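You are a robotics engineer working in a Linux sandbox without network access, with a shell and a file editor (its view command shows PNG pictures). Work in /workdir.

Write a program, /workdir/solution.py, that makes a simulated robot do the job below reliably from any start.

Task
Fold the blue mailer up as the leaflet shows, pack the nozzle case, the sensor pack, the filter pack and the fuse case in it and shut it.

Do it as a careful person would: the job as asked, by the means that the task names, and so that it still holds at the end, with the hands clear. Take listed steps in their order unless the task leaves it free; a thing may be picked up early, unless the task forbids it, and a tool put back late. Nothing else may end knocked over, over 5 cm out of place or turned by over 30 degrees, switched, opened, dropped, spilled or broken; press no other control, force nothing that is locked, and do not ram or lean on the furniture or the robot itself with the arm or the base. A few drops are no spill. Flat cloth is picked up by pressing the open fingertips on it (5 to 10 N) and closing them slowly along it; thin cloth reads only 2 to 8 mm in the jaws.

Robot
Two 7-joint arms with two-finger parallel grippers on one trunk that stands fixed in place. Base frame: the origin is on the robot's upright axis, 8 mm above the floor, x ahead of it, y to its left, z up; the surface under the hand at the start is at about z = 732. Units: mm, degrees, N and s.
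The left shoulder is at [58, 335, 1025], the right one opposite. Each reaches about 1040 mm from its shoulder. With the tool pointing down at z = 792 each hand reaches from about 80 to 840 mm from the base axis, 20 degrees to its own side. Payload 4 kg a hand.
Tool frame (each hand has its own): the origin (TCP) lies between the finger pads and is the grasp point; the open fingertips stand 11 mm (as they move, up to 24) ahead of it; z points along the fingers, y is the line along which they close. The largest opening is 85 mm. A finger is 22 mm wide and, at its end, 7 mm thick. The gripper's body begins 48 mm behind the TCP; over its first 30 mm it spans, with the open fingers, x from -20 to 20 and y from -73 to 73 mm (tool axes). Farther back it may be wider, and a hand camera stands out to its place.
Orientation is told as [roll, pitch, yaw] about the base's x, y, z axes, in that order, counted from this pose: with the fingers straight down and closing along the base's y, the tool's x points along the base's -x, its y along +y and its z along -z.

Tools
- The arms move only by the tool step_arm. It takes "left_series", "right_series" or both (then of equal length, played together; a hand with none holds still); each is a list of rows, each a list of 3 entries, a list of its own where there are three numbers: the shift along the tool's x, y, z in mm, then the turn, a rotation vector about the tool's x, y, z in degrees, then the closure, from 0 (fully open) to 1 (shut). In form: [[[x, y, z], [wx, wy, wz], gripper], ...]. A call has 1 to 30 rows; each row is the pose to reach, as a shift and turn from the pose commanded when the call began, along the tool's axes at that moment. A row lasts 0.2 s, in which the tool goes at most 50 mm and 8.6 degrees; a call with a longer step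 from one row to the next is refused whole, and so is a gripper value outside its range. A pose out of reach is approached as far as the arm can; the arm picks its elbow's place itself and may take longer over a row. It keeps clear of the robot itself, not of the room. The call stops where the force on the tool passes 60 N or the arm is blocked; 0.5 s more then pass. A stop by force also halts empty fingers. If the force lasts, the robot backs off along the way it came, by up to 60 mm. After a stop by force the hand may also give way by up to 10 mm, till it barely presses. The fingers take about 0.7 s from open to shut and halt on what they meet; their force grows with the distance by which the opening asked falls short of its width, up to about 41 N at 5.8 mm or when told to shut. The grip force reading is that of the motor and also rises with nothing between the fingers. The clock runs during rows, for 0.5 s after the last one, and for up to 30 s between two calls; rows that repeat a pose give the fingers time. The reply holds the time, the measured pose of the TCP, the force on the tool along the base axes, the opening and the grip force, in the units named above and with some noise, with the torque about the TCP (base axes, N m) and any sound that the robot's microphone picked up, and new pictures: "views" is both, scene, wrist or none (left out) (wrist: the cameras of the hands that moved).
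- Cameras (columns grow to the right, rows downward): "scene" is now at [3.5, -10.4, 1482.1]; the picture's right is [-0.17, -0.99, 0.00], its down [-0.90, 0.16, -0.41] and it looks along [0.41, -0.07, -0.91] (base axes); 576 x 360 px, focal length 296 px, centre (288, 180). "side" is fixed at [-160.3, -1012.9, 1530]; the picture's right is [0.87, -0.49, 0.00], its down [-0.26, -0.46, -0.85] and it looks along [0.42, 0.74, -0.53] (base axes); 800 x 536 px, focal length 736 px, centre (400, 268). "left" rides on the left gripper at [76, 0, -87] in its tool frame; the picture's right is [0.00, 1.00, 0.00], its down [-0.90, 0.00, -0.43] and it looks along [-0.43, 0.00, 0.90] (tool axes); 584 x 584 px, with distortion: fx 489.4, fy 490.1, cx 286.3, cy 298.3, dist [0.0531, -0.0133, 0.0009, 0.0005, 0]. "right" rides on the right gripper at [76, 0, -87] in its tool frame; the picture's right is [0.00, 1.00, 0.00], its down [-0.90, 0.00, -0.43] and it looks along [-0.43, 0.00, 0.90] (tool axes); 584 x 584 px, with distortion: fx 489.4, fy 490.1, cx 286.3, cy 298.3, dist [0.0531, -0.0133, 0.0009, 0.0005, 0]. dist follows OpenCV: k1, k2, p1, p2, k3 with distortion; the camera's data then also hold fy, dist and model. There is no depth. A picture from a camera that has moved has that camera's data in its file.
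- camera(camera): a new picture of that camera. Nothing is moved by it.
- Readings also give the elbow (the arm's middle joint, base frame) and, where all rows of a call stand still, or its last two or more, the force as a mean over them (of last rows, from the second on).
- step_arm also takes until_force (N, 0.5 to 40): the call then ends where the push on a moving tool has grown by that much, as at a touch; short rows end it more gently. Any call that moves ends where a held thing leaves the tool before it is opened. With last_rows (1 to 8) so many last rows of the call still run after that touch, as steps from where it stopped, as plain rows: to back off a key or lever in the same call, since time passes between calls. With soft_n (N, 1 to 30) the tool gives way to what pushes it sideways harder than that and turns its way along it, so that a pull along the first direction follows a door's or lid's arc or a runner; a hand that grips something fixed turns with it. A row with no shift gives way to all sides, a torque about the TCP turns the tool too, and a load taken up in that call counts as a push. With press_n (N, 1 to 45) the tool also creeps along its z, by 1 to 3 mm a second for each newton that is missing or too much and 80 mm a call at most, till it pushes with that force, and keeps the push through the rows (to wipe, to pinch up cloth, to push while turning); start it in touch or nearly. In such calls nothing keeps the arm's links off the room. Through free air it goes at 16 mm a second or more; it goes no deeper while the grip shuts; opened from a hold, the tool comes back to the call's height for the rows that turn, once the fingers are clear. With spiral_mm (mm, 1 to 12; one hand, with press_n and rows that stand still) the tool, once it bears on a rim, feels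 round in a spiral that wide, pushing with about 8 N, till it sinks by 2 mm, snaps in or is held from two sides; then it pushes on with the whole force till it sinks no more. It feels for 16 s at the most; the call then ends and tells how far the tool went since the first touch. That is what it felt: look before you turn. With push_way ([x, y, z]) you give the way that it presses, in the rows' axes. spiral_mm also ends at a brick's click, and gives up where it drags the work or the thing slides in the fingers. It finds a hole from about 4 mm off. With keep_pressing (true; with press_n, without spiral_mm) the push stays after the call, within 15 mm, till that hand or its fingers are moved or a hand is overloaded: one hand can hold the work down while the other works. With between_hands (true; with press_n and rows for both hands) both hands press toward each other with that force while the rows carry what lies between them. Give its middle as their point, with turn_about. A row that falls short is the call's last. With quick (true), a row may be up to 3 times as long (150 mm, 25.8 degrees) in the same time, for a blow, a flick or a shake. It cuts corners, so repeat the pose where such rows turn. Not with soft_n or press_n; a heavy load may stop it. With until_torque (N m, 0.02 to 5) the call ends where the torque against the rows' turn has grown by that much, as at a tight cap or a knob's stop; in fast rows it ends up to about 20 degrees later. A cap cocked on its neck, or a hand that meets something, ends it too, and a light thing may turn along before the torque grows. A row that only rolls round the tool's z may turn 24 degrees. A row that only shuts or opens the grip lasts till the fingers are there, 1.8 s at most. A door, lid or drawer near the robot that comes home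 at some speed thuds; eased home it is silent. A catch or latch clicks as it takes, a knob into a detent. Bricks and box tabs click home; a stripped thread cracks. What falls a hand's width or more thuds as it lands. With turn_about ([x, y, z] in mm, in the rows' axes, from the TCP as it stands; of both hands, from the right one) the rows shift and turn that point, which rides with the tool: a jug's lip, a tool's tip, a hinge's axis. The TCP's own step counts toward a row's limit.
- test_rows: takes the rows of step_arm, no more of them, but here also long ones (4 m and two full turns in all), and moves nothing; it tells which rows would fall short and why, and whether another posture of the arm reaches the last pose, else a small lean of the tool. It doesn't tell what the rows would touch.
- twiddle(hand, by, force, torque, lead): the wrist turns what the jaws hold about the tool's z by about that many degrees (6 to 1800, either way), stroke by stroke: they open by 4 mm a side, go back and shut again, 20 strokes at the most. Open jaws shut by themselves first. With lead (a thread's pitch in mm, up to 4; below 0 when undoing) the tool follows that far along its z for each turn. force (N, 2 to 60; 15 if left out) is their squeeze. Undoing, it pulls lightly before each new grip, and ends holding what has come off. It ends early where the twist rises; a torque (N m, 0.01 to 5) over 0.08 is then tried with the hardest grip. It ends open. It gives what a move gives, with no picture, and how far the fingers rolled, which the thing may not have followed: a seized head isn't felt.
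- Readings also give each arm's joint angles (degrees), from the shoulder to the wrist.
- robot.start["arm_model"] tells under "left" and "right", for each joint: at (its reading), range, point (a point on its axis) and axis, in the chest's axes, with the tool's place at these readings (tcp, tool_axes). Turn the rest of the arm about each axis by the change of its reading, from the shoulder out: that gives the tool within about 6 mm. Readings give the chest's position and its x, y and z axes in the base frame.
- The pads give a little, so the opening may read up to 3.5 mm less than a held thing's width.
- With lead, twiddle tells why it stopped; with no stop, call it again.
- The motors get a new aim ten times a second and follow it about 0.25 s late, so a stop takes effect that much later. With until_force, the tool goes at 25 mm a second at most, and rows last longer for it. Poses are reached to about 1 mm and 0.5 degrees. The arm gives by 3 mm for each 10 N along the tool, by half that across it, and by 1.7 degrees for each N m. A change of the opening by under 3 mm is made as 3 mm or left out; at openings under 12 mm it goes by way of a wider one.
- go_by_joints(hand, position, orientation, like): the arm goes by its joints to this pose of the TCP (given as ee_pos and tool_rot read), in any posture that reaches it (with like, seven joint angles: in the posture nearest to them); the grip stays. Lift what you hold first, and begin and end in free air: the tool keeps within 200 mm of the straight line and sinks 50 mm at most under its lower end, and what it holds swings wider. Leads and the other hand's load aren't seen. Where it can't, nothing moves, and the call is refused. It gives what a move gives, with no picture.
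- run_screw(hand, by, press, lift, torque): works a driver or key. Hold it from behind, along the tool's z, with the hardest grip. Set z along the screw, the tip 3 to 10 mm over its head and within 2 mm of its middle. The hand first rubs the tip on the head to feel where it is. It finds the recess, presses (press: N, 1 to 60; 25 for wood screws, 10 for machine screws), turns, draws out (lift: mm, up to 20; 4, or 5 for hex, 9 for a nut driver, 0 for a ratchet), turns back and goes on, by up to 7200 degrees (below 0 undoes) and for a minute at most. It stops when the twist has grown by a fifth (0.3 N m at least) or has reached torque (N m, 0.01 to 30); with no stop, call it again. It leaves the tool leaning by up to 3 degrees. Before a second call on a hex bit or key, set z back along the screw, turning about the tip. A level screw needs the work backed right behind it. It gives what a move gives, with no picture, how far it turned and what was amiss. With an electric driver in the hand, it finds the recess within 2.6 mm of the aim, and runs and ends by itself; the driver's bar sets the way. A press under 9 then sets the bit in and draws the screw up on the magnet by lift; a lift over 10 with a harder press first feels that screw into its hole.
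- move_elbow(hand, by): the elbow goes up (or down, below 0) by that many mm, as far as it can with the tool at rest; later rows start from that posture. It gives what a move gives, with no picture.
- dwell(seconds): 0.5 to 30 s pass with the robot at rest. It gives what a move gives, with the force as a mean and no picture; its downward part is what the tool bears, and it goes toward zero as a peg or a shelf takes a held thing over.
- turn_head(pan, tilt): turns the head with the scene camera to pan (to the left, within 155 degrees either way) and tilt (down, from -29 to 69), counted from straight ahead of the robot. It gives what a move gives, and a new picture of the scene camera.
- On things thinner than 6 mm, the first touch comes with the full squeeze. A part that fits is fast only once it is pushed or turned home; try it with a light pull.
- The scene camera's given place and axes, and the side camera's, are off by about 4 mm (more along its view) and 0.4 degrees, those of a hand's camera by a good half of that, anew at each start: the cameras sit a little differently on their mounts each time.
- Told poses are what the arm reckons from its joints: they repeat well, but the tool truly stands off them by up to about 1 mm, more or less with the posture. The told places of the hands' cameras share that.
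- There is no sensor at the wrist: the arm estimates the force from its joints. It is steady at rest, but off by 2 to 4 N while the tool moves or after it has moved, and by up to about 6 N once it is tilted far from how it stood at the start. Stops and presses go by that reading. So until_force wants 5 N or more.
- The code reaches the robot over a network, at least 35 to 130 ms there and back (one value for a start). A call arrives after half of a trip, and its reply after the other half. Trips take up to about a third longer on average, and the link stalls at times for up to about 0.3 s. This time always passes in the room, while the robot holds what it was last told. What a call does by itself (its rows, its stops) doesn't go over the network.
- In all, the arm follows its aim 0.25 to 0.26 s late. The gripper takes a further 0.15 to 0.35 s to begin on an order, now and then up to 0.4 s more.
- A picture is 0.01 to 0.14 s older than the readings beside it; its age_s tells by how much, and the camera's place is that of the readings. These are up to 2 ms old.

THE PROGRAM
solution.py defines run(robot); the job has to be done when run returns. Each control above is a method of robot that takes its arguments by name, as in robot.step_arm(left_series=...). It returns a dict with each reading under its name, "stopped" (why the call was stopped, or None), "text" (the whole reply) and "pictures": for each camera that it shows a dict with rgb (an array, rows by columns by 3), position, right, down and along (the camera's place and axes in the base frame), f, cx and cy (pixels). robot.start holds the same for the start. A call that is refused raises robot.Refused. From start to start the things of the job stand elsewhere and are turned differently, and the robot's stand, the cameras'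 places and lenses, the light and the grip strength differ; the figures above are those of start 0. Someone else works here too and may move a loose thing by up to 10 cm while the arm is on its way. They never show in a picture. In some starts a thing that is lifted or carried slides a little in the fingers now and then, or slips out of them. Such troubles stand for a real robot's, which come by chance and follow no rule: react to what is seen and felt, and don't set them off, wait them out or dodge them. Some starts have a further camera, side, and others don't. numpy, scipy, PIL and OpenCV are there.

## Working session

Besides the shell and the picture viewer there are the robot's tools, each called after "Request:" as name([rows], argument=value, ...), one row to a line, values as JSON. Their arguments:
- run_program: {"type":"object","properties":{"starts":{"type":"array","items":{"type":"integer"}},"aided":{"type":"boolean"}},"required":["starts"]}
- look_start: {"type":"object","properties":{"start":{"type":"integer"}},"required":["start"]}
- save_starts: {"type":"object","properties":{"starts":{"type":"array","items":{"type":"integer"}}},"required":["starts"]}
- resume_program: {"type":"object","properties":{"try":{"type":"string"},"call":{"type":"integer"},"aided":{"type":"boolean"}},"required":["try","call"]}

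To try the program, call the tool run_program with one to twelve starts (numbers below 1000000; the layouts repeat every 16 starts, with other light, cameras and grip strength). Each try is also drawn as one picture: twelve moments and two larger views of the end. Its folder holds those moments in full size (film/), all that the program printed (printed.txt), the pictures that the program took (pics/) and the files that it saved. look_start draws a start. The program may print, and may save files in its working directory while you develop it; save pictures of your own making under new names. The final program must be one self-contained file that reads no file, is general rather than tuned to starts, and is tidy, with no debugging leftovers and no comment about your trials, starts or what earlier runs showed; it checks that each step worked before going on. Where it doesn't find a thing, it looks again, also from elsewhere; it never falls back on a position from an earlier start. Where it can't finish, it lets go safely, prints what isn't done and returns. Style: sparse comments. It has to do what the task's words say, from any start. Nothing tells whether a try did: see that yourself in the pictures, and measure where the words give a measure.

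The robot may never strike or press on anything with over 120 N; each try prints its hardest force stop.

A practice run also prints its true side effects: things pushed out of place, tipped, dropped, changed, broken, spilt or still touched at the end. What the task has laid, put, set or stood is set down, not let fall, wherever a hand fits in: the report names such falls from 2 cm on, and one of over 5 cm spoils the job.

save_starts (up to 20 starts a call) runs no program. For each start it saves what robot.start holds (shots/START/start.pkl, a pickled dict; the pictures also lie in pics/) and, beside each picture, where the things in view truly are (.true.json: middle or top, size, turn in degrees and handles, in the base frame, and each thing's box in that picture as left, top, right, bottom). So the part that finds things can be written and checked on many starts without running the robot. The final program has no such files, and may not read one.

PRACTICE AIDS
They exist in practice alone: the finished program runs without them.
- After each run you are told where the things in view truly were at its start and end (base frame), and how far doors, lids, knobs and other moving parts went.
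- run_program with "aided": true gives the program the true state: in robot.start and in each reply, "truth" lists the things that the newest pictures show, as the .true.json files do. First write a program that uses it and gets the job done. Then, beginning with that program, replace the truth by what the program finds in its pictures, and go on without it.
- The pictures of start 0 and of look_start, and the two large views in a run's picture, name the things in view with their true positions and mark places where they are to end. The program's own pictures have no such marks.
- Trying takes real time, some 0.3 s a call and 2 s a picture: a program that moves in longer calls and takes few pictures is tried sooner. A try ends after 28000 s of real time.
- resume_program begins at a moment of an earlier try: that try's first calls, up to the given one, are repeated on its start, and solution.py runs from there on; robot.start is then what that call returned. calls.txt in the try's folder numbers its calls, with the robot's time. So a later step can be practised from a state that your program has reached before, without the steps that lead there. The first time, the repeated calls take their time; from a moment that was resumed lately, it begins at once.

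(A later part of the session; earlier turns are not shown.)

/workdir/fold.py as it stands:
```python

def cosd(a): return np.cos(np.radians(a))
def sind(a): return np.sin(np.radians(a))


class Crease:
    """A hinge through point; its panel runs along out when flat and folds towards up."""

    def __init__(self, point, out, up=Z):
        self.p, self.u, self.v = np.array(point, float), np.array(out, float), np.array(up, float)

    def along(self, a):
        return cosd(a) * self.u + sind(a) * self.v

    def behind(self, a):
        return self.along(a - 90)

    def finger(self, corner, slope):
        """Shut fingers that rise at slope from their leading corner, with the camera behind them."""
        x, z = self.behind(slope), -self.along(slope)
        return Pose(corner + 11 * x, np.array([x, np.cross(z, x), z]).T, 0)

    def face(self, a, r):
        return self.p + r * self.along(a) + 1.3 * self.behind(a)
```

```bash
cd /workdir && cat lib.py dbg.py e7.py e8.py
```

```text
import numpy as np, cv2
from scipy.spatial.transform import Rotation as Rot

HANDS = ('left', 'right')
DOWN = np.diag([-1., 1., -1.])
X, Y, Z = np.eye(3)
LOWEST_BEARING = {'left': -215, 'right': -145}


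def vec(*a):
    return np.array(a, float)


def unit(v):
    return np.asarray(v, float) / np.linalg.norm(v)


def turn(axis, deg):
    return Rot.from_rotvec(unit(axis) * deg, degrees=True).as_matrix()


def rotvec(R):
    return Rot.from_matrix(R).as_rotvec(degrees=True)


def tip_ahead(width):
    return 11 + np.sqrt(57.5 ** 2 - (width / 2 - 5.7) ** 2) - 44.2


class Pose:
    """A hand: the point between its fingertips, its axes and its opening."""

    def __init__(self, tip, R, w):
        self.tip, self.R, self.w = np.array(tip, float), R, float(w)

    @property
    def tcp(self):
        return self.tip - tip_ahead(self.w) * self.R[:, 2]

    def moved(self, d):
        return Pose(self.tip + d, self.R, self.w)

    def opened(self, w):
        return Pose(self.tip, self.R, w)

    def turned(self, point, axis, deg):
        T = turn(axis, deg)
        return Pose(point + T @ (self.tip - point), T @ self.R, self.w)

    def angles(self, hand):
        """The lean as a level rotation vector, and the camera's bearing within the wrist's range."""
        z = self.R[:, 2]
        lean = np.cross(-Z, z)
        lean *= np.degrees(np.arccos(np.clip(-z[2], -1, 1))) / max(np.linalg.norm(lean), 1e-9)
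        x = Rot.from_rotvec(-lean, degrees=True).apply(self.R[:, 0])
        low = LOWEST_BEARING[hand]
        return np.array([lean[0], lean[1], (np.degrees(np.arctan2(x[1], x[0])) - low) % 360 + low])

    def towards(self, other, t, hand):
        a = self.angles(hand) * (1 - t) + other.angles(hand) * t
        R = Rot.from_rotvec([a[0], a[1], 0], degrees=True).as_matrix() @ turn(Z, a[2] - 180) @ DOWN
        return Pose(self.tip + (other.tip - self.tip) * t, R, self.w + (other.w - self.w) * t)


class Arms:
    def __init__(self, robot):
        self.robot, self.last = robot, robot.start
        self.aim = {h: self.measured(h) for h in HANDS}
        self.aim = {h: Pose(p.tip, p.R, min(p.w, 85)) for h, p in self.aim.items()}

    def measured(self, hand, w=None):
        R = Rot.from_euler('xyz', self.last[hand + '_tool_rot'], degrees=True).as_matrix() @ DOWN
        w = float(np.clip(self.last[hand + '_grip_width'], 0, 85)) if w is None else w
        return Pose(np.array(self.last[hand + '_ee_pos']) + tip_ahead(w) * R[:, 2], R, w)

    def force(self, hand):
        return np.array(self.last[hand + '_wrist_force'])

    def sync(self, *hands):
        for h in hands:
            self.aim[h] = self.measured(h, self.aim[h].w)

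    def rows(self, hand, poses):
        a = self.aim[hand]
        return [[(a.R.T @ (p.tcp - a.tcp)).tolist(), rotvec(a.R.T @ p.R).tolist(),
                 float(np.clip(1 - p.w / 85, 0, 1))] for p in poses]

    def play(self, paths, **options):
        n = len(next(iter(paths.values())))
        for i in range(0, n, 30):
            series = {h + '_series': self.rows(h, p[i:i + 30]) for h, p in paths.items()}
            self.last = self.robot.step_arm(**series, **options)
            for h, p in paths.items():
                self.aim[h] = p[min(n, i + 30) - 1]
            if self.last['stopped'] or 'short by' in self.last['text']:
                self.sync(*paths)
                break
        return self.last

    def go(self, speed=200, **kw):
        """Moves one or both hands through lists of poses, in step with each other."""
        ways = {h: kw.pop(h) for h in HANDS if h in kw}
        ways = {h: [self.aim[h]] + (w if isinstance(w, list) else [w]) for h, w in ways.items()}
        paths = {h: [] for h in ways}
        for k in range(1, max(map(len, ways.values()))):
            legs = {h: (w[min(k - 1, len(w) - 1)], w[min(k, len(w) - 1)]) for h, w in ways.items()}
            n = max(max(np.linalg.norm(b.tcp - a.tcp) / min(42, speed * 0.2),
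                        np.linalg.norm(b.angles(h) - a.angles(h)) / 7, 1) for h, (a, b) in legs.items())
            n = int(np.ceil(n - 1e-6))
            for h, (a, b) in legs.items():
                paths[h] += [a.towards(b, (i + 1) / n, h) for i in range(n)]
        return self.play(paths, **kw)


class Frame:
    def __init__(self, origin, yaw):
        self.o, self.yaw, self.R = np.array(origin, float), yaw, turn(Z, yaw)

    def at(self, *p):
        return self.o + self.R @ vec(*p)

    def local(self, p):
        return self.R.T @ (p - self.o)

    def put(self, p):
        return Pose(self.o + self.R @ p.tip, self.R @ p.R, p.w)


def grip_axes(camera_side, lean_x=0, lean_y=0):
    """Fingers down, the camera at the given bearing, then the wrist leant towards +x and +y."""
    return turn(X, -lean_y) @ turn(Y, lean_x) @ turn(Z, camera_side - 180) @ DOWN

# ---- dev helpers
def T(o):
    return {t['name'].replace('blue mailer ', ''): t for t in o.get('truth') or []}
SHORT={'left':'L','right':'R','front':'f','back':'b','wall':'W','ear':'E','outer':'o','inner':'i','top':'T','lid':'lid','wing':'wg','tuck':'tk','flap':''}
ONLY=None
def angs(o):
    t=T(o)
    s=' '.join('%s=%.0f'%(''.join(SHORT[w] for w in n.split()),v['now']) for n,v in sorted(t.items()) if 'now' in v and abs(v['now'])>0.6)
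    m=t.get('blue mailer')
    return s+(' M%s y%.0f t%.0f'%(m['centre'],m['yaw'],m['tilt']) if m else '')
def true_frame(o):
    t=T(o); m=t['blue mailer']
    return Frame([m['centre'][0],m['centre'][1],m['foot_top_z'][0]],m['yaw'])
def rep(A,F,tag,hands=('left','right'),a=True):
    s=tag+' t=%.0f'%A.last['clock']
    for h in hands:
        m=A.measured(h)
        s+=' |%s %s w%.1f F%s'%(h[0],np.round(F.local(m.tip),1).tolist(),m.w,np.round(F.R.T@A.force(h),1).tolist())
    print(s, 'STOP:'+str(A.last['stopped'])[8:50] if A.last['stopped'] else '', angs(A.last) if a else '')
    for l in A.last['text'].split('\n'):
        if not (l.startswith(('left_','right_','clock','chest','head pan')) or 'joints allow' in l or l.startswith('stopped')): print('    >>',l[:200])
def snap(A,cam='scene'):
    o=A.robot.camera(camera=cam); return o

def look_pose(cam_pos,target,right,w=85):
    a=unit(np.array(target,float)-cam_pos)
    r=np.array(right,float);r=unit(r-a*(a@r))
    C=np.array([r,np.cross(a,r),a]).T
    Ct=np.array([[0,1,0],[-0.9026,0,-0.4305],[-0.4305,0,0.9026]]).T
    R=Rot.from_matrix(C@Ct.T).as_matrix()
    return Pose(np.array(cam_pos)-R@vec(76,0,-87)+tip_ahead(w)*R[:,2],R,w)

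PIV={'left outer wall':(-98,0),'right outer wall':(98,0),'front wall':(0,-56.5),'back wall':(0,56.5)}
def fine_frame(o,z):
    t=T(o); m=t['blue mailer']
    ys=[]
    for n,v in t.items():
        if n in ('left outer wall','right outer wall','left inner wall','right inner wall','left wall top','right wall top'):
            s=-1 if n.startswith('left') else 1
            ys.append(np.degrees(np.arctan2(v['axis'][1]*-s,v['axis'][0]*-s))-90)
    ys=[m['yaw']]+[(y-m['yaw']+180)%360-180+m['yaw'] for y in ys[:1]]
    return Frame([m['centre'][0],m['centre'][1],z],np.mean(ys))
def now(A,n): return T(A.last).get(n,{}).get('now',np.nan)

class Job:
    def __init__(s,robot):
        s.robot=robot; s.A=Arms(robot); s.z=T(robot.start)['blue mailer']['foot_top_z'][0]; s.see()
    def see(s):
        s.F=fine_frame(s.A.last,s.z)
    def go(s,**kw):
        for h in HANDS:
            if h in kw: kw[h]=[s.F.put(p) for p in kw[h]] if isinstance(kw[h],list) else s.F.put(kw[h])
        return s.A.go(**kw)
    def at(s,h):
        p=s.A.aim[h]; return Pose(s.F.local(p.tip),s.F.R.T@p.R,p.w)
    def rep(s,tag,*hands): rep(s.A,s.F,tag,hands)
    def wait(s,t): s.A.last=s.robot.dwell(seconds=t)
    def hold(s,hand,p,n=40):
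        s.go(**{hand:p.moved(Z*8)})
        s.go(**{hand:[p.moved(Z*8)]*8},press_n=n,keep_pressing=True,push_way=(s.A.aim[hand].R.T@-Z).tolist())
        s.A.sync(hand)
    def touch(s,hand,p):
        s.go(**{hand:p.moved(Z*6)})
        s.go(speed=10,**{hand:p.moved(Z*-6)},until_force=5)
        return s.F.local(s.A.measured(hand,p.w).tip)[2]
    def pry(s,hand,C,L,pre,top):
        out=C.finger(C.p+(L+7)*C.u-Z*C.p[2],90)
        s.go(**{hand:out.moved(Z*60)})
        z0=s.touch(hand,out)
        E=lambda pre,z:C.finger(C.p+(np.sqrt(L*L-z*z)-pre)*C.u+Z*(z0+z*(1-pre/L)-C.p[2]),90)
        zs=[z for z in (0,0,0,1,2,3.5,6,9,14,20,27,35,45,60,80,105) if z<=top]
        s.go(speed=100,**{hand:[E(0,0),E(pre/2,0)]+[E(pre,z) for z in zs+[top]*6]}); s.rep('pried',hand)
        s.go(speed=150,**{hand:[E(0,top*.7),out.moved(Z*top*.5+C.u*3),out.moved(Z*3+C.u*3)]}); s.rep('rest',hand)
        return z0
    def front(s,hand,other,top=165):
        C=Crease([35,-56.5,1.3],-Y); hp=Pose([35,25,0],grip_axes(90,0,25),85)
        s.go(**{other:hp.moved(Z*80),hand:C.finger(vec(35,-119,80),90)})
        s.hold(other,hp)
        z0=s.pry(hand,C,57,10,35); C.p[2]+=z0
        def P(a):
            slope=np.interp(a,[15,45,70,120],[90,65,62,72])
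            if a>=62: return C.finger(C.face(a,45),slope)
            return C.finger(C.face(a,57-np.interp(a,[15,45],[3,0]))-13.5*C.along(slope),slope)
        s.go(speed=80,**{hand:[P(15).moved(-Y*9)]+[P(a) for a in [15,15,17]+list(range(20,61,5))]}); s.rep('60',hand)
        s.go(speed=80,**{hand:[P(a) for a in range(65,top+1,5)]}); s.wait(6); s.rep('over',hand)
        s.go(speed=150,**{hand:[P(a) for a in range(top-10,64,-15)]+[P(65).moved(vec(0,-30,70))]}); s.rep('off',hand)
    def back(s,hand,other):
        C=Crease([0,56.5,1.3],Y); hp=Pose([0,-22,0],grip_axes(-90,0,-8),85)
        s.go(**{hand:s.at(hand).moved(Z*90)})
        s.go(**{other:hp.moved(Z*90),hand:C.finger(vec(0,280,90),90)})
        s.hold(other,hp); s.see()
        z0=s.pry(hand,C,217,6,105); C.p[2]+=z0
        def P(a):
            slope=np.interp(a,[6,20,45],[80,50,45])
            return C.finger(C.face(a,np.interp(a,[6,40,75],[215,213,208]))-np.interp(a,[6,20],[14,20])*C.along(slope),slope)
        s.go(speed=150,**{hand:[P(a) for a in range(6,43,4)]}); s.rep('42',hand)
        s.go(speed=150,**{hand:[P(a) for a in range(46,79,4)]}); s.rep('78',hand)
        for r in (130,80,45):
            s.go(speed=100,**{hand:C.finger(C.face(78,r),45)}); s.rep('r%d'%r,hand)
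        Q=lambda a:C.finger(C.face(a,45),45)
        s.go(speed=80,**{hand:[Q(a) for a in range(80,121,5)]}); s.rep('120',hand)
        s.go(speed=80,**{hand:[Q(a) for a in range(125,161,5)]}); s.wait(6); s.rep('over',hand,other)
        s.go(speed=150,**{hand:[Q(a) for a in range(140,64,-15)]+[Q(65).moved(vec(0,70,50))]}); s.rep('off',hand)

    def carry(s,hand,other,G):
        p=Pose([0,-58,28],grip_axes(180 if hand=='left' else 0),30)
        s.go(**{other:[s.at(other).moved(Z*100)],hand:s.at(hand).moved(Z*110)}); s.see()
        s.go(**{hand:p.moved(Z*70),other:Pose([0,260,260],s.at(other).R,0)})
        s.go(speed=100,**{hand:[p,p.opened(0)]}); s.rep('grip',hand)
        s.F=G; s.go(speed=100,**{hand:p.opened(0).moved(Z*.5)}); s.rep('carried',hand)
        s.go(speed=100,**{hand:[p,p.moved(Z*90)]}); s.see(); s.rep('off',hand)
    def hold_base(s,side):
        other='left' if side>0 else 'right'
        hp=Pose([-25*side,-5,0],grip_axes(90+90*side,-25*side,0),0)
        s.go(**{other:hp.moved(Z*90)}); s.hold(other,hp); s.see()
    def ear(s,side,end,top=135):
        hand='right' if side>0 else 'left'; wall='back wall' if end>0 else 'front wall'; name=('right ' if side>0 else 'left ')+wall.split()[0]+' ear'
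        tilt=now(s.A,wall); tilt=85 if np.isnan(tilt) else tilt
        C=Crease([95*side,end*(56.5+16*cosd(tilt)),14],X*side,-Y*end)
        def P(a):
            R=grip_axes(90-90*side,side*np.interp(a,[60,120],[45 if end>0 else 0,0]),-np.interp(a,[20,80,140,165],[0,15,15,22] if end>0 else [0,0,0,-8]))
            return Pose(C.p+40*C.along(a)+13.8*C.behind(a),R,0)
        first=P(-25); far=first.moved(X*side*45)
        s.go(**{hand:[far.moved(Z*100),far,first]})
        s.go(speed=150,**{hand:[P(a) for a in range(-15,top+1,15)]}); s.wait(3); s.rep(name,hand)
        s.go(speed=150,**{hand:[P(a) for a in range(top-15,69,-15)]+[P(60).moved(X*side*20),P(60).moved(X*side*50+Z*100)]}); s.rep('off')
def jaws(side,pad,lean,w,fwd=0):
    """pad: (u,z) of the inner finger's pad corner"""
    e=vec(side*cosd(lean),0,-sind(lean))
    R=turn(Y,side*lean)@grip_axes(90,0,-fwd)
    return Pose(vec(side*pad[0],0,pad[1]+11*sind(fwd))+e*w/2,R,w)
def allang(s,*names):
    t=T(s.A.last); return [t.get(n,{}).get('now') for n in names]
class Job2(Job):
    def rp(s,tag,hand):
        rep(s.A,s.F,'%s %s'%(tag,allang(s,hand+' outer wall',hand+' wall top',hand+' inner wall')),[hand],False)
    def lift_side(s,side):
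        hand='right' if side>0 else 'left'
        C=Crease([98*side,0,1.3],X*side)
        out=C.finger(vec(225*side,0,0),90)
        s.go(**{hand:out.moved(Z*60)})
        z0=s.touch(hand,out); C.p[2]+=z0
        E=lambda pre,z:C.finger(vec((217.5-pre)*side,0,z0+z),90)
        s.go(speed=60,**{hand:[E(*q) for q in [(0,0),(4,0),(7,0),(7,0),(7,0),(7,1),(7,2),(7,3.5),(7,6),(7,9),(7,14),(8,20),(10,30),(14,40),(21,50)]+[(21,50)]*6]}); s.rp('pried',hand)
        s.go(speed=150,**{hand:[E(5,40),E(-10,25),E(-10,3)]}); s.rp('rest',hand)
        def P(a):
            return C.finger(C.face(a,np.interp(a,[1,5,12,22,35],[116,108,97,92,90])),np.interp(a,[1,5,12,22,35],[85,70,52,50,45]))
        s.go(speed=100,**{hand:[P(a) for a in (1,5,12)]}); s.rp('12',hand)
        s.go(speed=100,**{hand:[P(a) for a in (17,22)]}); s.rp('22',hand)
        s.go(speed=100,**{hand:[P(a) for a in (28,35,42,48)]}); s.rp('48',hand)
        s.go(speed=100,**{hand:[P(a) for a in range(56,89,8)]}); s.rp('88',hand)
        H=Crease([96*side,0,59],X*side)
        Q=lambda a:H.finger(H.face(a,np.interp(a,[95,165],[32,30])),np.interp(a,[100,165],[45,90]))
        s.go(speed=100,**{hand:[Q(a) for a in range(95,136,10)]}); s.rp('135',hand)
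        s.go(speed=100,**{hand:[Q(a) for a in range(145,166,10)]}); s.rp('165',hand)
        s.go(speed=30,**{hand:[Q(165).moved(-Z*9)]}); s.rp('190',hand); s.wait(3); s.rp('190',hand)
    def roll(s,side):
        hand='right' if side>0 else 'left'
        def I(a,r=42,out=100,lean=0):
            c=np.array([np.interp(a,[165,270],[96,91.4]),np.interp(a,[165,270],[60,59])])+r*np.array([cosd(a),sind(a)])+1.3*np.array([sind(a),-cosd(a)])
            return jaws(side,c,lean,(out-c[0])/cosd(lean),10)
        s.go(speed=100,**{hand:jaws(side,(68,62),0,0,10)}); s.rp('turned',hand)
        s.go(speed=40,**{hand:[I(172,32,112)]*2}); s.rp('open',hand)
        s.go(speed=60,**{hand:[I(180,41,110,8),I(195,42,104,8),I(210,42,100,6)]}); s.rp('210',hand)
        s.go(speed=25,**{hand:[I(225,42,100,4),I(240,42,100,2)]}); s.rp('240',hand)
        s.go(speed=25,**{hand:[I(255,42,99.5)]}); s.rp('255',hand)
        s.go(speed=25,**{hand:[I(270,42,99.5)]}); s.rp('270',hand)
        s.go(speed=25,**{hand:[I(270,42,99.5).opened(5)]*3}); s.rp('pinch',hand)
        s.go(speed=100,**{hand:[I(270,42,99.5).opened(40)]*3+[I(270,42,99.5).opened(40).moved(Z*90)]}); s.rp('off',hand)
    def hold_ears(s,side):
        hand='right' if side>0 else 'left'
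        p=Pose([97*side,0,14],grip_axes(-90),40)
        s.go(**{hand:[p.moved(Z*100),p]})
        q=Pose([95*side,0,14],p.R,0)
        s.go(**{hand:[q.opened(20),q.opened(10),q,q,q]}); s.rep('ears',hand)
        s.go(speed=25,**{hand:q.moved(-Z*8)}); s.rep('wipe',hand)
        s.go(**{hand:[q.moved(-Z*8)]*6},press_n=35,keep_pressing=True); s.A.sync(hand); s.rep('press',hand)
```

```bash
cd /workdir && cat e9.py e10.py r_lid.py r_roll.py mk.sh vis.py
```

```text
class Job3(Job2):
    def hold_wall(s,side,deep=9):
        hand='right' if side>0 else 'left'
        p=Pose([95*side,0,36],grip_axes(90),30)
        s.go(**{hand:[p.moved(Z*70),p]})
        s.go(**{hand:[p.opened(0)]*4+[p.opened(0).moved(-Z*deep*k/3) for k in (1,2,3)]}); s.rep('held',hand); s.see()
    def side(s,side):
        hand='right' if side>0 else 'left'
        C=Crease([98*side,0,1.3],X*side)
        out=C.finger(vec(225*side,0,0),90)
        s.go(**{hand:out.moved(Z*60)})
        z0=s.touch(hand,out); C.p[2]+=z0
        E=lambda x,z,slope=90:C.finger(vec(x*side,0,z0+z),slope)
        s.go(speed=70,**{hand:[E(*q) for q in [(217.5,0),(213.5,0)]+[(210.5,z) for z in (0,0,0,1,2,3.5,6,9,14)]+[(209.5,20),(207.5,30),(203,40),(196,49),(186,56,88)]+[(174,58,85)]*5]}); s.rp('pried',hand)
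        s.go(speed=150,**{hand:[E(200,40),E(218,15),E(224,3)]}); s.rp('rest',hand)
        def P(a):
            return C.finger(C.face(a,np.interp(a,[1,5,12,22,35],[116,108,94,88,86])),np.interp(a,[1,5,12,22,35],[85,70,52,50,45]))
        s.go(speed=100,**{hand:[P(a).moved(Z*1.5) for a in (1,5,12,17,22)]}); s.rp('22',hand)
        s.go(speed=100,**{hand:[P(a) for a in (28,35,42,48)]}); s.rp('48',hand)
        s.go(speed=100,**{hand:[P(a) for a in (56,64,72,80,88)]}); s.rp('88',hand)
        H=Crease([96*side,0,59],X*side)
        Q=lambda a:H.finger(H.face(a,np.interp(a,[95,165],[30,34])),np.interp(a,[100,165],[45,90]))
        s.go(speed=100,**{hand:[Q(a) for a in range(95,166,10)]}); s.rp('165',hand)
        def I(a,r=42,out=100,lean=0,up=0):
            c=np.array([np.interp(a,[165,270],[96,91.4]),np.interp(a,[165,270],[60,59])+up])+r*np.array([cosd(a),sind(a)])+1.3*np.array([sind(a),-cosd(a)])
            return jaws(side,c,lean,(out-c[0])/cosd(lean),10)
        s.go(speed=100,**{hand:jaws(side,(63,67),0,0,10)}); s.rp('turned',hand)
        s.go(speed=50,**{hand:[I(168,35,116)]*2+[I(180,41,112,8),I(195,42,104,8),I(210,44,101,4)]}); s.rp('210',hand)
        p=I(270,49,105.5,-9,4)
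        s.go(speed=25,**{hand:[I(225,46,102,0,0),I(240,48,104,-5,0),I(250,49,106,-9,0)]+[I(258,49,105.5,-9,2)]*3+[p.opened(12.5)]*4+[p.opened(7)]*4}); s.rp('pinch',hand)
        s.go(speed=25,**{hand:[p.opened(30)]*3}); s.rp('open',hand)
        q=jaws(side,(93,61),0,0,0)
        s.go(speed=100,**{hand:[p.opened(30).moved(Z*60),q.moved(Z*18),q.moved(Z*5)]}); s.rp('off',hand)
        s.go(speed=25,**{hand:[q.moved(-Z*7)]}); s.rp('seat',hand)
        s.go(**{hand:[q.moved(Z*60)]}); s.rep('')
LID=Crease([0,56.5,58.5],Z,-Y)
def lid_grip(side,a,d=98,w=0,f=0):
    p=Pose(LID.p+X*45*side+d*LID.along(a),turn(X,a)@grip_axes(90-90*side),w)
    return p.turned(LID.p+109.3*LID.along(a),X,f)
def wing_pose(side,a,k):
    C=Crease(LID.p+X*87*side+64*LID.along(a),X*side,LID.along(a+90))
    R=turn(X,a)@grip_axes(90,side*np.interp(k,[0,90,150],[25,15,15]),-np.interp(k,[0,90,150],[3,8,12]))
    return Pose(C.p+np.interp(k,[0,60,150],[32,36,36])*C.along(k)+np.interp(k,[0,45,90,150],[12.5,10,7,7])*C.behind(k),R,0)
def strip_hold(side):
    R=grip_axes(90-90*side,25*side,0)
    return Pose(vec(99.5*side,-5,60)+4*R[:,0],R,60)
def flap_push(x,a,f,r):
    th=a+f
    c=LID.p+X*x+109.3*LID.along(a)+1.5*LID.behind(th)
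    lean=np.interp(th,[20,90,175],[0,0,20])
    R=grip_axes(90,0,-lean)
    if th<=90+lean: return Pose(c+r*LID.along(th)+11*R[:,0],R,0)
    return Pose(c+(r-22)*LID.along(th)-11*R[:,0],R,0)
PUSH=[(-27,45),(-20,55),(-10,65),(0,75),(10,81),(20,88),(30,96),(40,103),(50,109),(58,113),(64,113),(70,110),(75,104)]
class Job4(Job3):
    def rl(s,tag,*h): rep(s.A,s.F,'%s %s'%(tag,allang(s,'lid','tuck flap','left lid wing','right lid wing')),h,False)
    def press(s,hand,p,n):
        s.go(**{hand:p.moved(Z*6)}); f0=s.A.force(hand)[2]; d=0.2*n
        for i in range(4):
            s.go(speed=30,**{hand:p.moved(-Z*d)}); f=s.A.force(hand)[2]-f0
            if f>n-5: break
            d+=min(8,(n-f)*.45)
    def pack(s,name,size,across,spot):
        t=T(s.robot.start).get(name) or T(s.robot.camera(camera='scene'))[name]
        c=s.F.local(vec(*t['centre'])); hand='left' if c[0]<0 else 'right'
        jaw=t['yaw']-s.F.yaw+(90 if across else 0); w=size[1] if across else size[0]
        lo=-60-180 if hand=='right' else -120
        b=(jaw+90-lo)%180+lo
        p=Pose([c[0],c[1],7],grip_axes(b),min(85,w+25)); g=p.opened(w-3)
        s.go(**{hand:[p.moved(Z*90),p]}); s.go(**{hand:[g]*3}); s.rep('grip',hand)
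        q=Pose([*spot,10.3],grip_axes(-90),w-3)
        s.go(**{hand:[g.moved(Z*72),q.moved(Z*70),q.moved(Z*8)]}); s.go(speed=25,**{hand:[q]}); s.rep('down',hand)
        s.go(**{hand:[q.opened(w+5)]*4+[q.opened(w+5).moved(Z*80)]})
        return hand
    def away(s,hand):
        p=s.at(hand); s.go(**{hand:Pose([260 if hand=='right' else -260,-30,150],p.R,p.w)})
    def pack_all(s):
        s.pack('nozzle case',(62,36),True,(-44,4)); h=s.pack('sensor pack',(72,28),True,(48,4))
        p=Pose([4,4,9],grip_axes(-90),0)
        s.go(**{h:[p.moved(Z*80)]*3+[p]}); s.go(**{h:[p.opened(w) for w in (20,30,38,46,54,60,64,64,64)]}); s.rep('spread',h)
        s.go(**{h:[p.opened(50)]*2+[p.opened(50).moved(Z*80)]}); s.away(h)
        s.pack('filter pack',(56,36),False,(4,27)); h=s.pack('fuse case',(54,42),False,(4,-16)); s.away(h)
        for n,t in T(s.robot.camera(camera='scene')).items():
            if n.split()[-1] in('case','pack'): print(n,s.F.local(vec(*t['centre'])).round(),t['yaw'],t['size'])
    def wings(s):
        for side in (1,-1):
            hand,other=('right','left') if side>0 else ('left','right')
            a0=-27 if side>0 else -24
            start=wing_pose(side,-12,-25); g=lid_grip(-side,-12,98,0)
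            edge=160*(LID.along(a0)-LID.along(-12)); o=g.moved(edge).opened(55); up=LID.along(-12)*85
            s.go(**{other:[o.moved(up-X*side*110),o.moved(up)],hand:[start.moved(vec(side*90,25,100))]}); s.rl('over',other)
            s.go(**{other:[o,g.moved(edge/2).opened(30),g.opened(10),g,g,g]}); s.rl('gripped',other); s.see()
            s.go(**{hand:[start.moved(X*side*50),start]})
            s.go(speed=120,**{hand:[wing_pose(side,-12,k) for k in range(-15,151,15)]}); s.wait(2); s.rl('150',hand)
            s.go(**{hand:[wing_pose(side,-12,k) for k in range(135,44,-15)]+[wing_pose(side,-12,45).moved(vec(side*70,0,100))]})
            s.go(**{other:[g.opened(20)]*3+[g.moved(edge/2).opened(55),o.moved(up),o.moved(up-X*side*110)]}); s.rl('let go',other); s.see(); s.rep('')
def run(robot):
    s=Job4(robot); rp=s.rl
    q=s.at('left').opened(30)
    s.go(left=[q]*4+[q.moved(Z*50),q.moved(vec(-160,-40,120))],right=[s.at('right')]*4+[s.at('right').moved(vec(170,-40,50))]); s.see()
    s.pack_all(); s.see(); s.wings()
    H=strip_hold(-1)
    o=lid_grip(1,-12,124,40).moved(150*(LID.along(-24)-LID.along(-12)))
    s.go(left=[H.moved(vec(-50,0,60))],right=[o.moved(Z*60)]*2)
    s.press('left',H,35); rp('held','left'); s.rep('')
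    s.go(right=[o,lid_grip(1,-27,124,15,8)]+[lid_grip(1,-27,124,0,8)]*3); rp('flap gripped','right')
    s.go(right=[lid_grip(1,-27,124,0,f) for f in range(12,97,6)]); s.wait(2); rp('bent','right','left')
    s.go(right=[lid_grip(1,-27,124,w,f) for f,w in ((80,10),(60,20),(45,40))]+[lid_grip(1,-27,185,40,45)]); rp('rest','right')
    s.go(right=[flap_push(0,-27,45,44).moved(vec(0,25,40)),flap_push(0,-27,45,44).moved(vec(0,25,0))])
    for a,f in PUSH:
        s.go(speed=80,right=flap_push(0,a,f,44)); rp('%d %d'%(a,f),'right')
    s.go(right=s.at('right').moved(vec(0,-20,0))); s.wait(1); rp('free','right'); s.rep('')
    p=Pose([0,-35,60],grip_axes(90),0)
    s.go(right=[s.at('right').moved(Z*50),p.moved(Z*45)])
    for z in (20,10,3,-3,-8):
        s.go(speed=40,right=p.moved(Z*z)); rp('z%d'%z,'right')
    s.go(right=p.moved(Z*100),left=H.moved(vec(-30,0,60))); s.wait(3); rp('end'); s.rep('')
def run(robot):
    s=Job2(robot); hand='left'; side=-1
    W=lambda:print('   walls',allang(s,'front wall','back wall'))
    s.A.aim['right']=s.A.measured('right',0)
    s.go(speed=25,right=s.at('right').moved(Z*18)); rep(s.A,s.F,'eased',['right'],False); W()
    def I(a,r=42,out=100,lean=0,up=0):
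        c=np.array([np.interp(a,[165,270],[96,91.4]),np.interp(a,[165,270],[60,59])+up])+r*np.array([cosd(a),sind(a)])+1.3*np.array([sind(a),-cosd(a)])
        return jaws(side,c,lean,(out-c[0])/cosd(lean),10)
    s.go(speed=100,**{hand:jaws(side,(66,67),0,0,10)}); s.rp('turned',hand)
    s.go(speed=40,**{hand:[I(168,32,116)]*2}); s.rp('open',hand)
    s.go(speed=60,**{hand:[I(180,41,112,8)]}); s.rp('180',hand)
    s.go(speed=60,**{hand:[I(195,42,104,8),I(210,44,101,4)]}); s.rp('210',hand)
    s.go(speed=25,**{hand:[I(225,46,102,0,0),I(240,48,104,-5,0)]}); s.rp('240',hand)
    s.go(speed=25,**{hand:[I(250,49,106,-9,0)]}); s.rp('250',hand)
    s.go(speed=25,**{hand:[I(258,49,105.5,-9,2)]*2}); s.rp('258',hand)
    p=I(270,49,105.5,-9,4)
    s.go(speed=25,**{hand:[p.opened(12.5)]*3}); s.rp('pinch',hand)
    s.go(speed=25,**{hand:[p.opened(7)]*3}); s.rp('pinch',hand)
    s.go(speed=25,**{hand:[p.opened(30)]*3}); s.rp('open',hand)
    s.go(speed=100,**{hand:[p.opened(30).moved(Z*90)]}); s.rp('off',hand); s.rep('')
#!/bin/bash
cat lib.py dbg.py "$@" > solution.py
import numpy as np, cv2, json
def load(path):
    c=json.load(open(path.replace('.png','.json'))); c['rgb']=cv2.imread(path)[:,:,::-1].copy(); return c
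def project(c,P):
    P=np.asarray(P,float)-np.array(c['position'])
    z=P@np.array(c['along']); x=P@np.array(c['right'])/z; y=P@np.array(c['down'])/z
    if 'dist' in c:
        k1,k2,p1,p2,k3=c['dist']; r2=x*x+y*y; r2c=np.minimum(r2,1.5); f=1+k1*r2c+k2*r2c**2+k3*r2c**3
        x,y=x*f+2*p1*x*y+p2*(r2+2*x*x), y*f+p1*(r2+2*y*y)+2*p2*x*y
    return np.stack([c['cx']+c['f']*x,c['cy']+c.get('fy',c['f'])*y],-1),z
def ortho(c,o,ex,ey,xr,yr,s):
    xs=np.arange(xr[0],xr[1],1/s); ys=np.arange(yr[1],yr[0],-1/s)
    P=np.array(o)+xs[None,:,None]*np.array(ex)+ys[:,None,None]*np.array(ey)
    uv,z=project(c,P); uv[z<=0]=-10
    return cv2.remap(c['rgb'],uv[...,0].astype('f4'),uv[...,1].astype('f4'),cv2.INTER_CUBIC),uv
```

```bash
cd /workdir && ls runs | tail -20; ls runs/052_start2 runs/052_start2/pics; cat runs/052_start2/printed.txt | tail; cat clash.py t.py
```

```text
041_start42
041_start58
041_start74
042_start10
043_start10
044_start10
045_start10
046_start10
047_start10
048_start10
049_start10
050_start10
051_start0
051_start10
051_start14
051_start6
052_start13
052_start2
052_start3
052_start5
runs/052_start2:
calls.txt
film
film.png
pics
printed.txt
shots.pkl
solution.py

runs/052_start2/pics:
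000_left.json
000_left.png
000_right.json
000_right.png
000_scene.json
000_scene.png
000_side.json
000_side.png
004_scene.json
004_scene.png
005_scene.json
005_scene.png
007_left.json
007_left.png
008_right.json
008_right.png
011_left.json
011_left.png
012_right.json
012_right.png
015_left.json
015_left.png
016_right.json
016_right.png
020_left.json
020_left.png
023_left.json
023_left.png
025_right.json
025_right.png
027_right.json
027_right.png
/workdir/runs/052_start2 True
# dev: clearance between gripper poses and mailer panels
exec(open('lib.py').read()); exec(open('fold.py').read()); exec(open('model.py').read())
def panel_pts(name,step=3):
    o=np.array(PANELS[name][3],float); lo,hi=o.min(0),o.max(0)
    g=np.array([(x,y) for x in np.arange(lo[0],hi[0]+.1,step) for y in np.arange(lo[1],hi[1]+.1,step)])
    g=g[[cv2.pointPolygonTest(o.astype(np.float32),(float(x),float(y)),False)>=0 for x,y in g]]
    e=np.vstack([np.linspace(a,b,int(np.linalg.norm(b-a)/2)+2) for a,b in zip(o,np.roll(o,-1,0))])
    g=np.vstack([g,e]); return np.c_[g,np.full(len(g),1.3)]
PP={n:panel_pts(n) for n in PANELS}
def boxes(w):
    h=w/2; d=24-tip_ahead(w); k=60+13*w/85
    B={}
    for sg in (1,-1):
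        for n,(x,y0,y1,s0,s1) in dict(pad=(11,h,h+6.5,0,37.5),fol=(7,h+3,h+12.5,6.5,44),el=(14,h+3,h+31,44,60),kn=(19,h*.6+8,(h+31+k)/2,60,75-d/2),kn2=(19,10,k,75-d/2,105-d)).items():
            B[n+'+-'[sg<0]]=([-x,min(sg*y0,sg*y1),s0],[x,max(sg*y0,sg*y1),s1])
    B['palm']=([-19,-30,73-d],[19,30,105-d]); B['body']=([-38,-38,100-d],[38,38,330]); B['box']=([-58,-18,103-d],[-37,18,143-d])
    B['cam']=([38,-18,103-d],[90,18,137-d]); B['vis']=([0,-50,150-d],[80,50,180-d])
    return B
def clear(p,ang,skip=(),extra=None):
    out=[]
    P={n:folded(n,PP[n],ang) for n in PANELS}
    g=np.array([(x,y,0) for x in range(-400,401,8) for y in range(-300,401,8)],float); P['table']=g
    if extra: P.update(extra)
    for n,pts in P.items():
        if n in skip: continue
        q=(pts-p.tip)@p.R; q[:,2]*=-1
        best=(1e9,'')
        for b,(lo,hi) in boxes(p.w).items():
            d=np.maximum(np.array(lo)-q,q-np.array(hi)); dd=np.linalg.norm(np.maximum(d,0),axis=1)+np.minimum(d.max(1),0)
            best=min(best,(dd.min(),b))
        out.append((best[0],n,best[1]))
    return sorted(out)
def show(tag,p,ang,skip=(),lim=15,extra=None):
    print(tag,np.round(p.tip).tolist(),' '.join('%s/%s:%.0f'%(n,b,d) for d,n,b in clear(p,ang,skip,extra) if d<lim))
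def hand_pts(p):
    out=[]
    for lo,hi in boxes(p.w).values():
        out.append(np.array([(x,y,-s) for x in np.linspace(lo[0],hi[0],5) for y in np.linspace(lo[1],hi[1],5) for s in np.linspace(lo[2],hi[2],9)]))
    return p.tip+np.vstack(out)@p.R.T
exec(open('clash.py').read()); exec(open('e10.py').read())
box={'front':90,'back':90}
for s in ('left','right'):
    box.update({s+' outer':90,s+' top':82,s+' inner':98,s+' front ear':90,s+' back ear':90})
a=-12
H=lid_grip(-1,a)
for k in (-15,0,30,60,90,120,150,160):
    show('wing%d'%k,wing_pose(1,a,k),dict(box,lid=a,**{'right wing':max(k,0)}),extra={'H':hand_pts(H)},lim=25)
H=strip_hold(-1)
w={'left wing':87,'right wing':87}
for a,f in PUSH+[(90,90)]:
    show('hold',H,dict(box,lid=a,flap=f,**w),skip=('left outer','left top','left inner','left back ear','left front ear'),lim=10)
    show('   push%d'%a,flap_push(10,a,f,44),dict(box,lid=a,flap=f,**w),extra={'H':hand_pts(H)},lim=25)
for f in (0,45,85):
    show('bend',lid_grip(1,-27,122,0,f),dict(box,lid=-27,flap=f,**w),extra={'H':hand_pts(H)},lim=25)
```

```bash
cd /workdir && cat > mont.py <<'E'
import sys,cv2,numpy as np
def mont(ims,out,cols=4,size=440):
    ims=[cv2.imread(i) if isinstance(i,str) else i for i in ims]
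    T=[]
    for im in ims:
        s=size/max(im.shape[:2]); im=cv2.resize(im,None,fx=s,fy=s,interpolation=cv2.INTER_AREA if s<1 else cv2.INTER_CUBIC)
        T.append(im)
    H=max(t.shape[0] for t in T)
    T=[cv2.copyMakeBorder(t,0,H-t.shape[0],0,size-t.shape[1],cv2.BORDER_CONSTANT) for t in T]
    while len(T)%cols: T.append(T[0]*0)
    cv2.imwrite(out,np.vstack([np.hstack(T[i:i+cols]) for i in range(0,len(T),cols)]))
if __name__=='__main__':
    mont(sys.argv[4:],sys.argv[1],int(sys.argv[2]),int(sys.argv[3]))
E
python3 mont.py v/m1.png 4 440 runs/052_start2/pics/005_scene.png $(ls runs/052_start2/pics/0{07,08,11,12,15,16,20,23,25,27}_*.png)
python3 mont.py v/m2.png 2 864 runs/052_start*/pics/005_scene.png; cat runs/052_start*/printed.txt
```

```text
/workdir/runs/052_start13 True
/workdir/runs/052_start2 True
/workdir/runs/052_start3 True
/workdir/runs/052_start5 True
```

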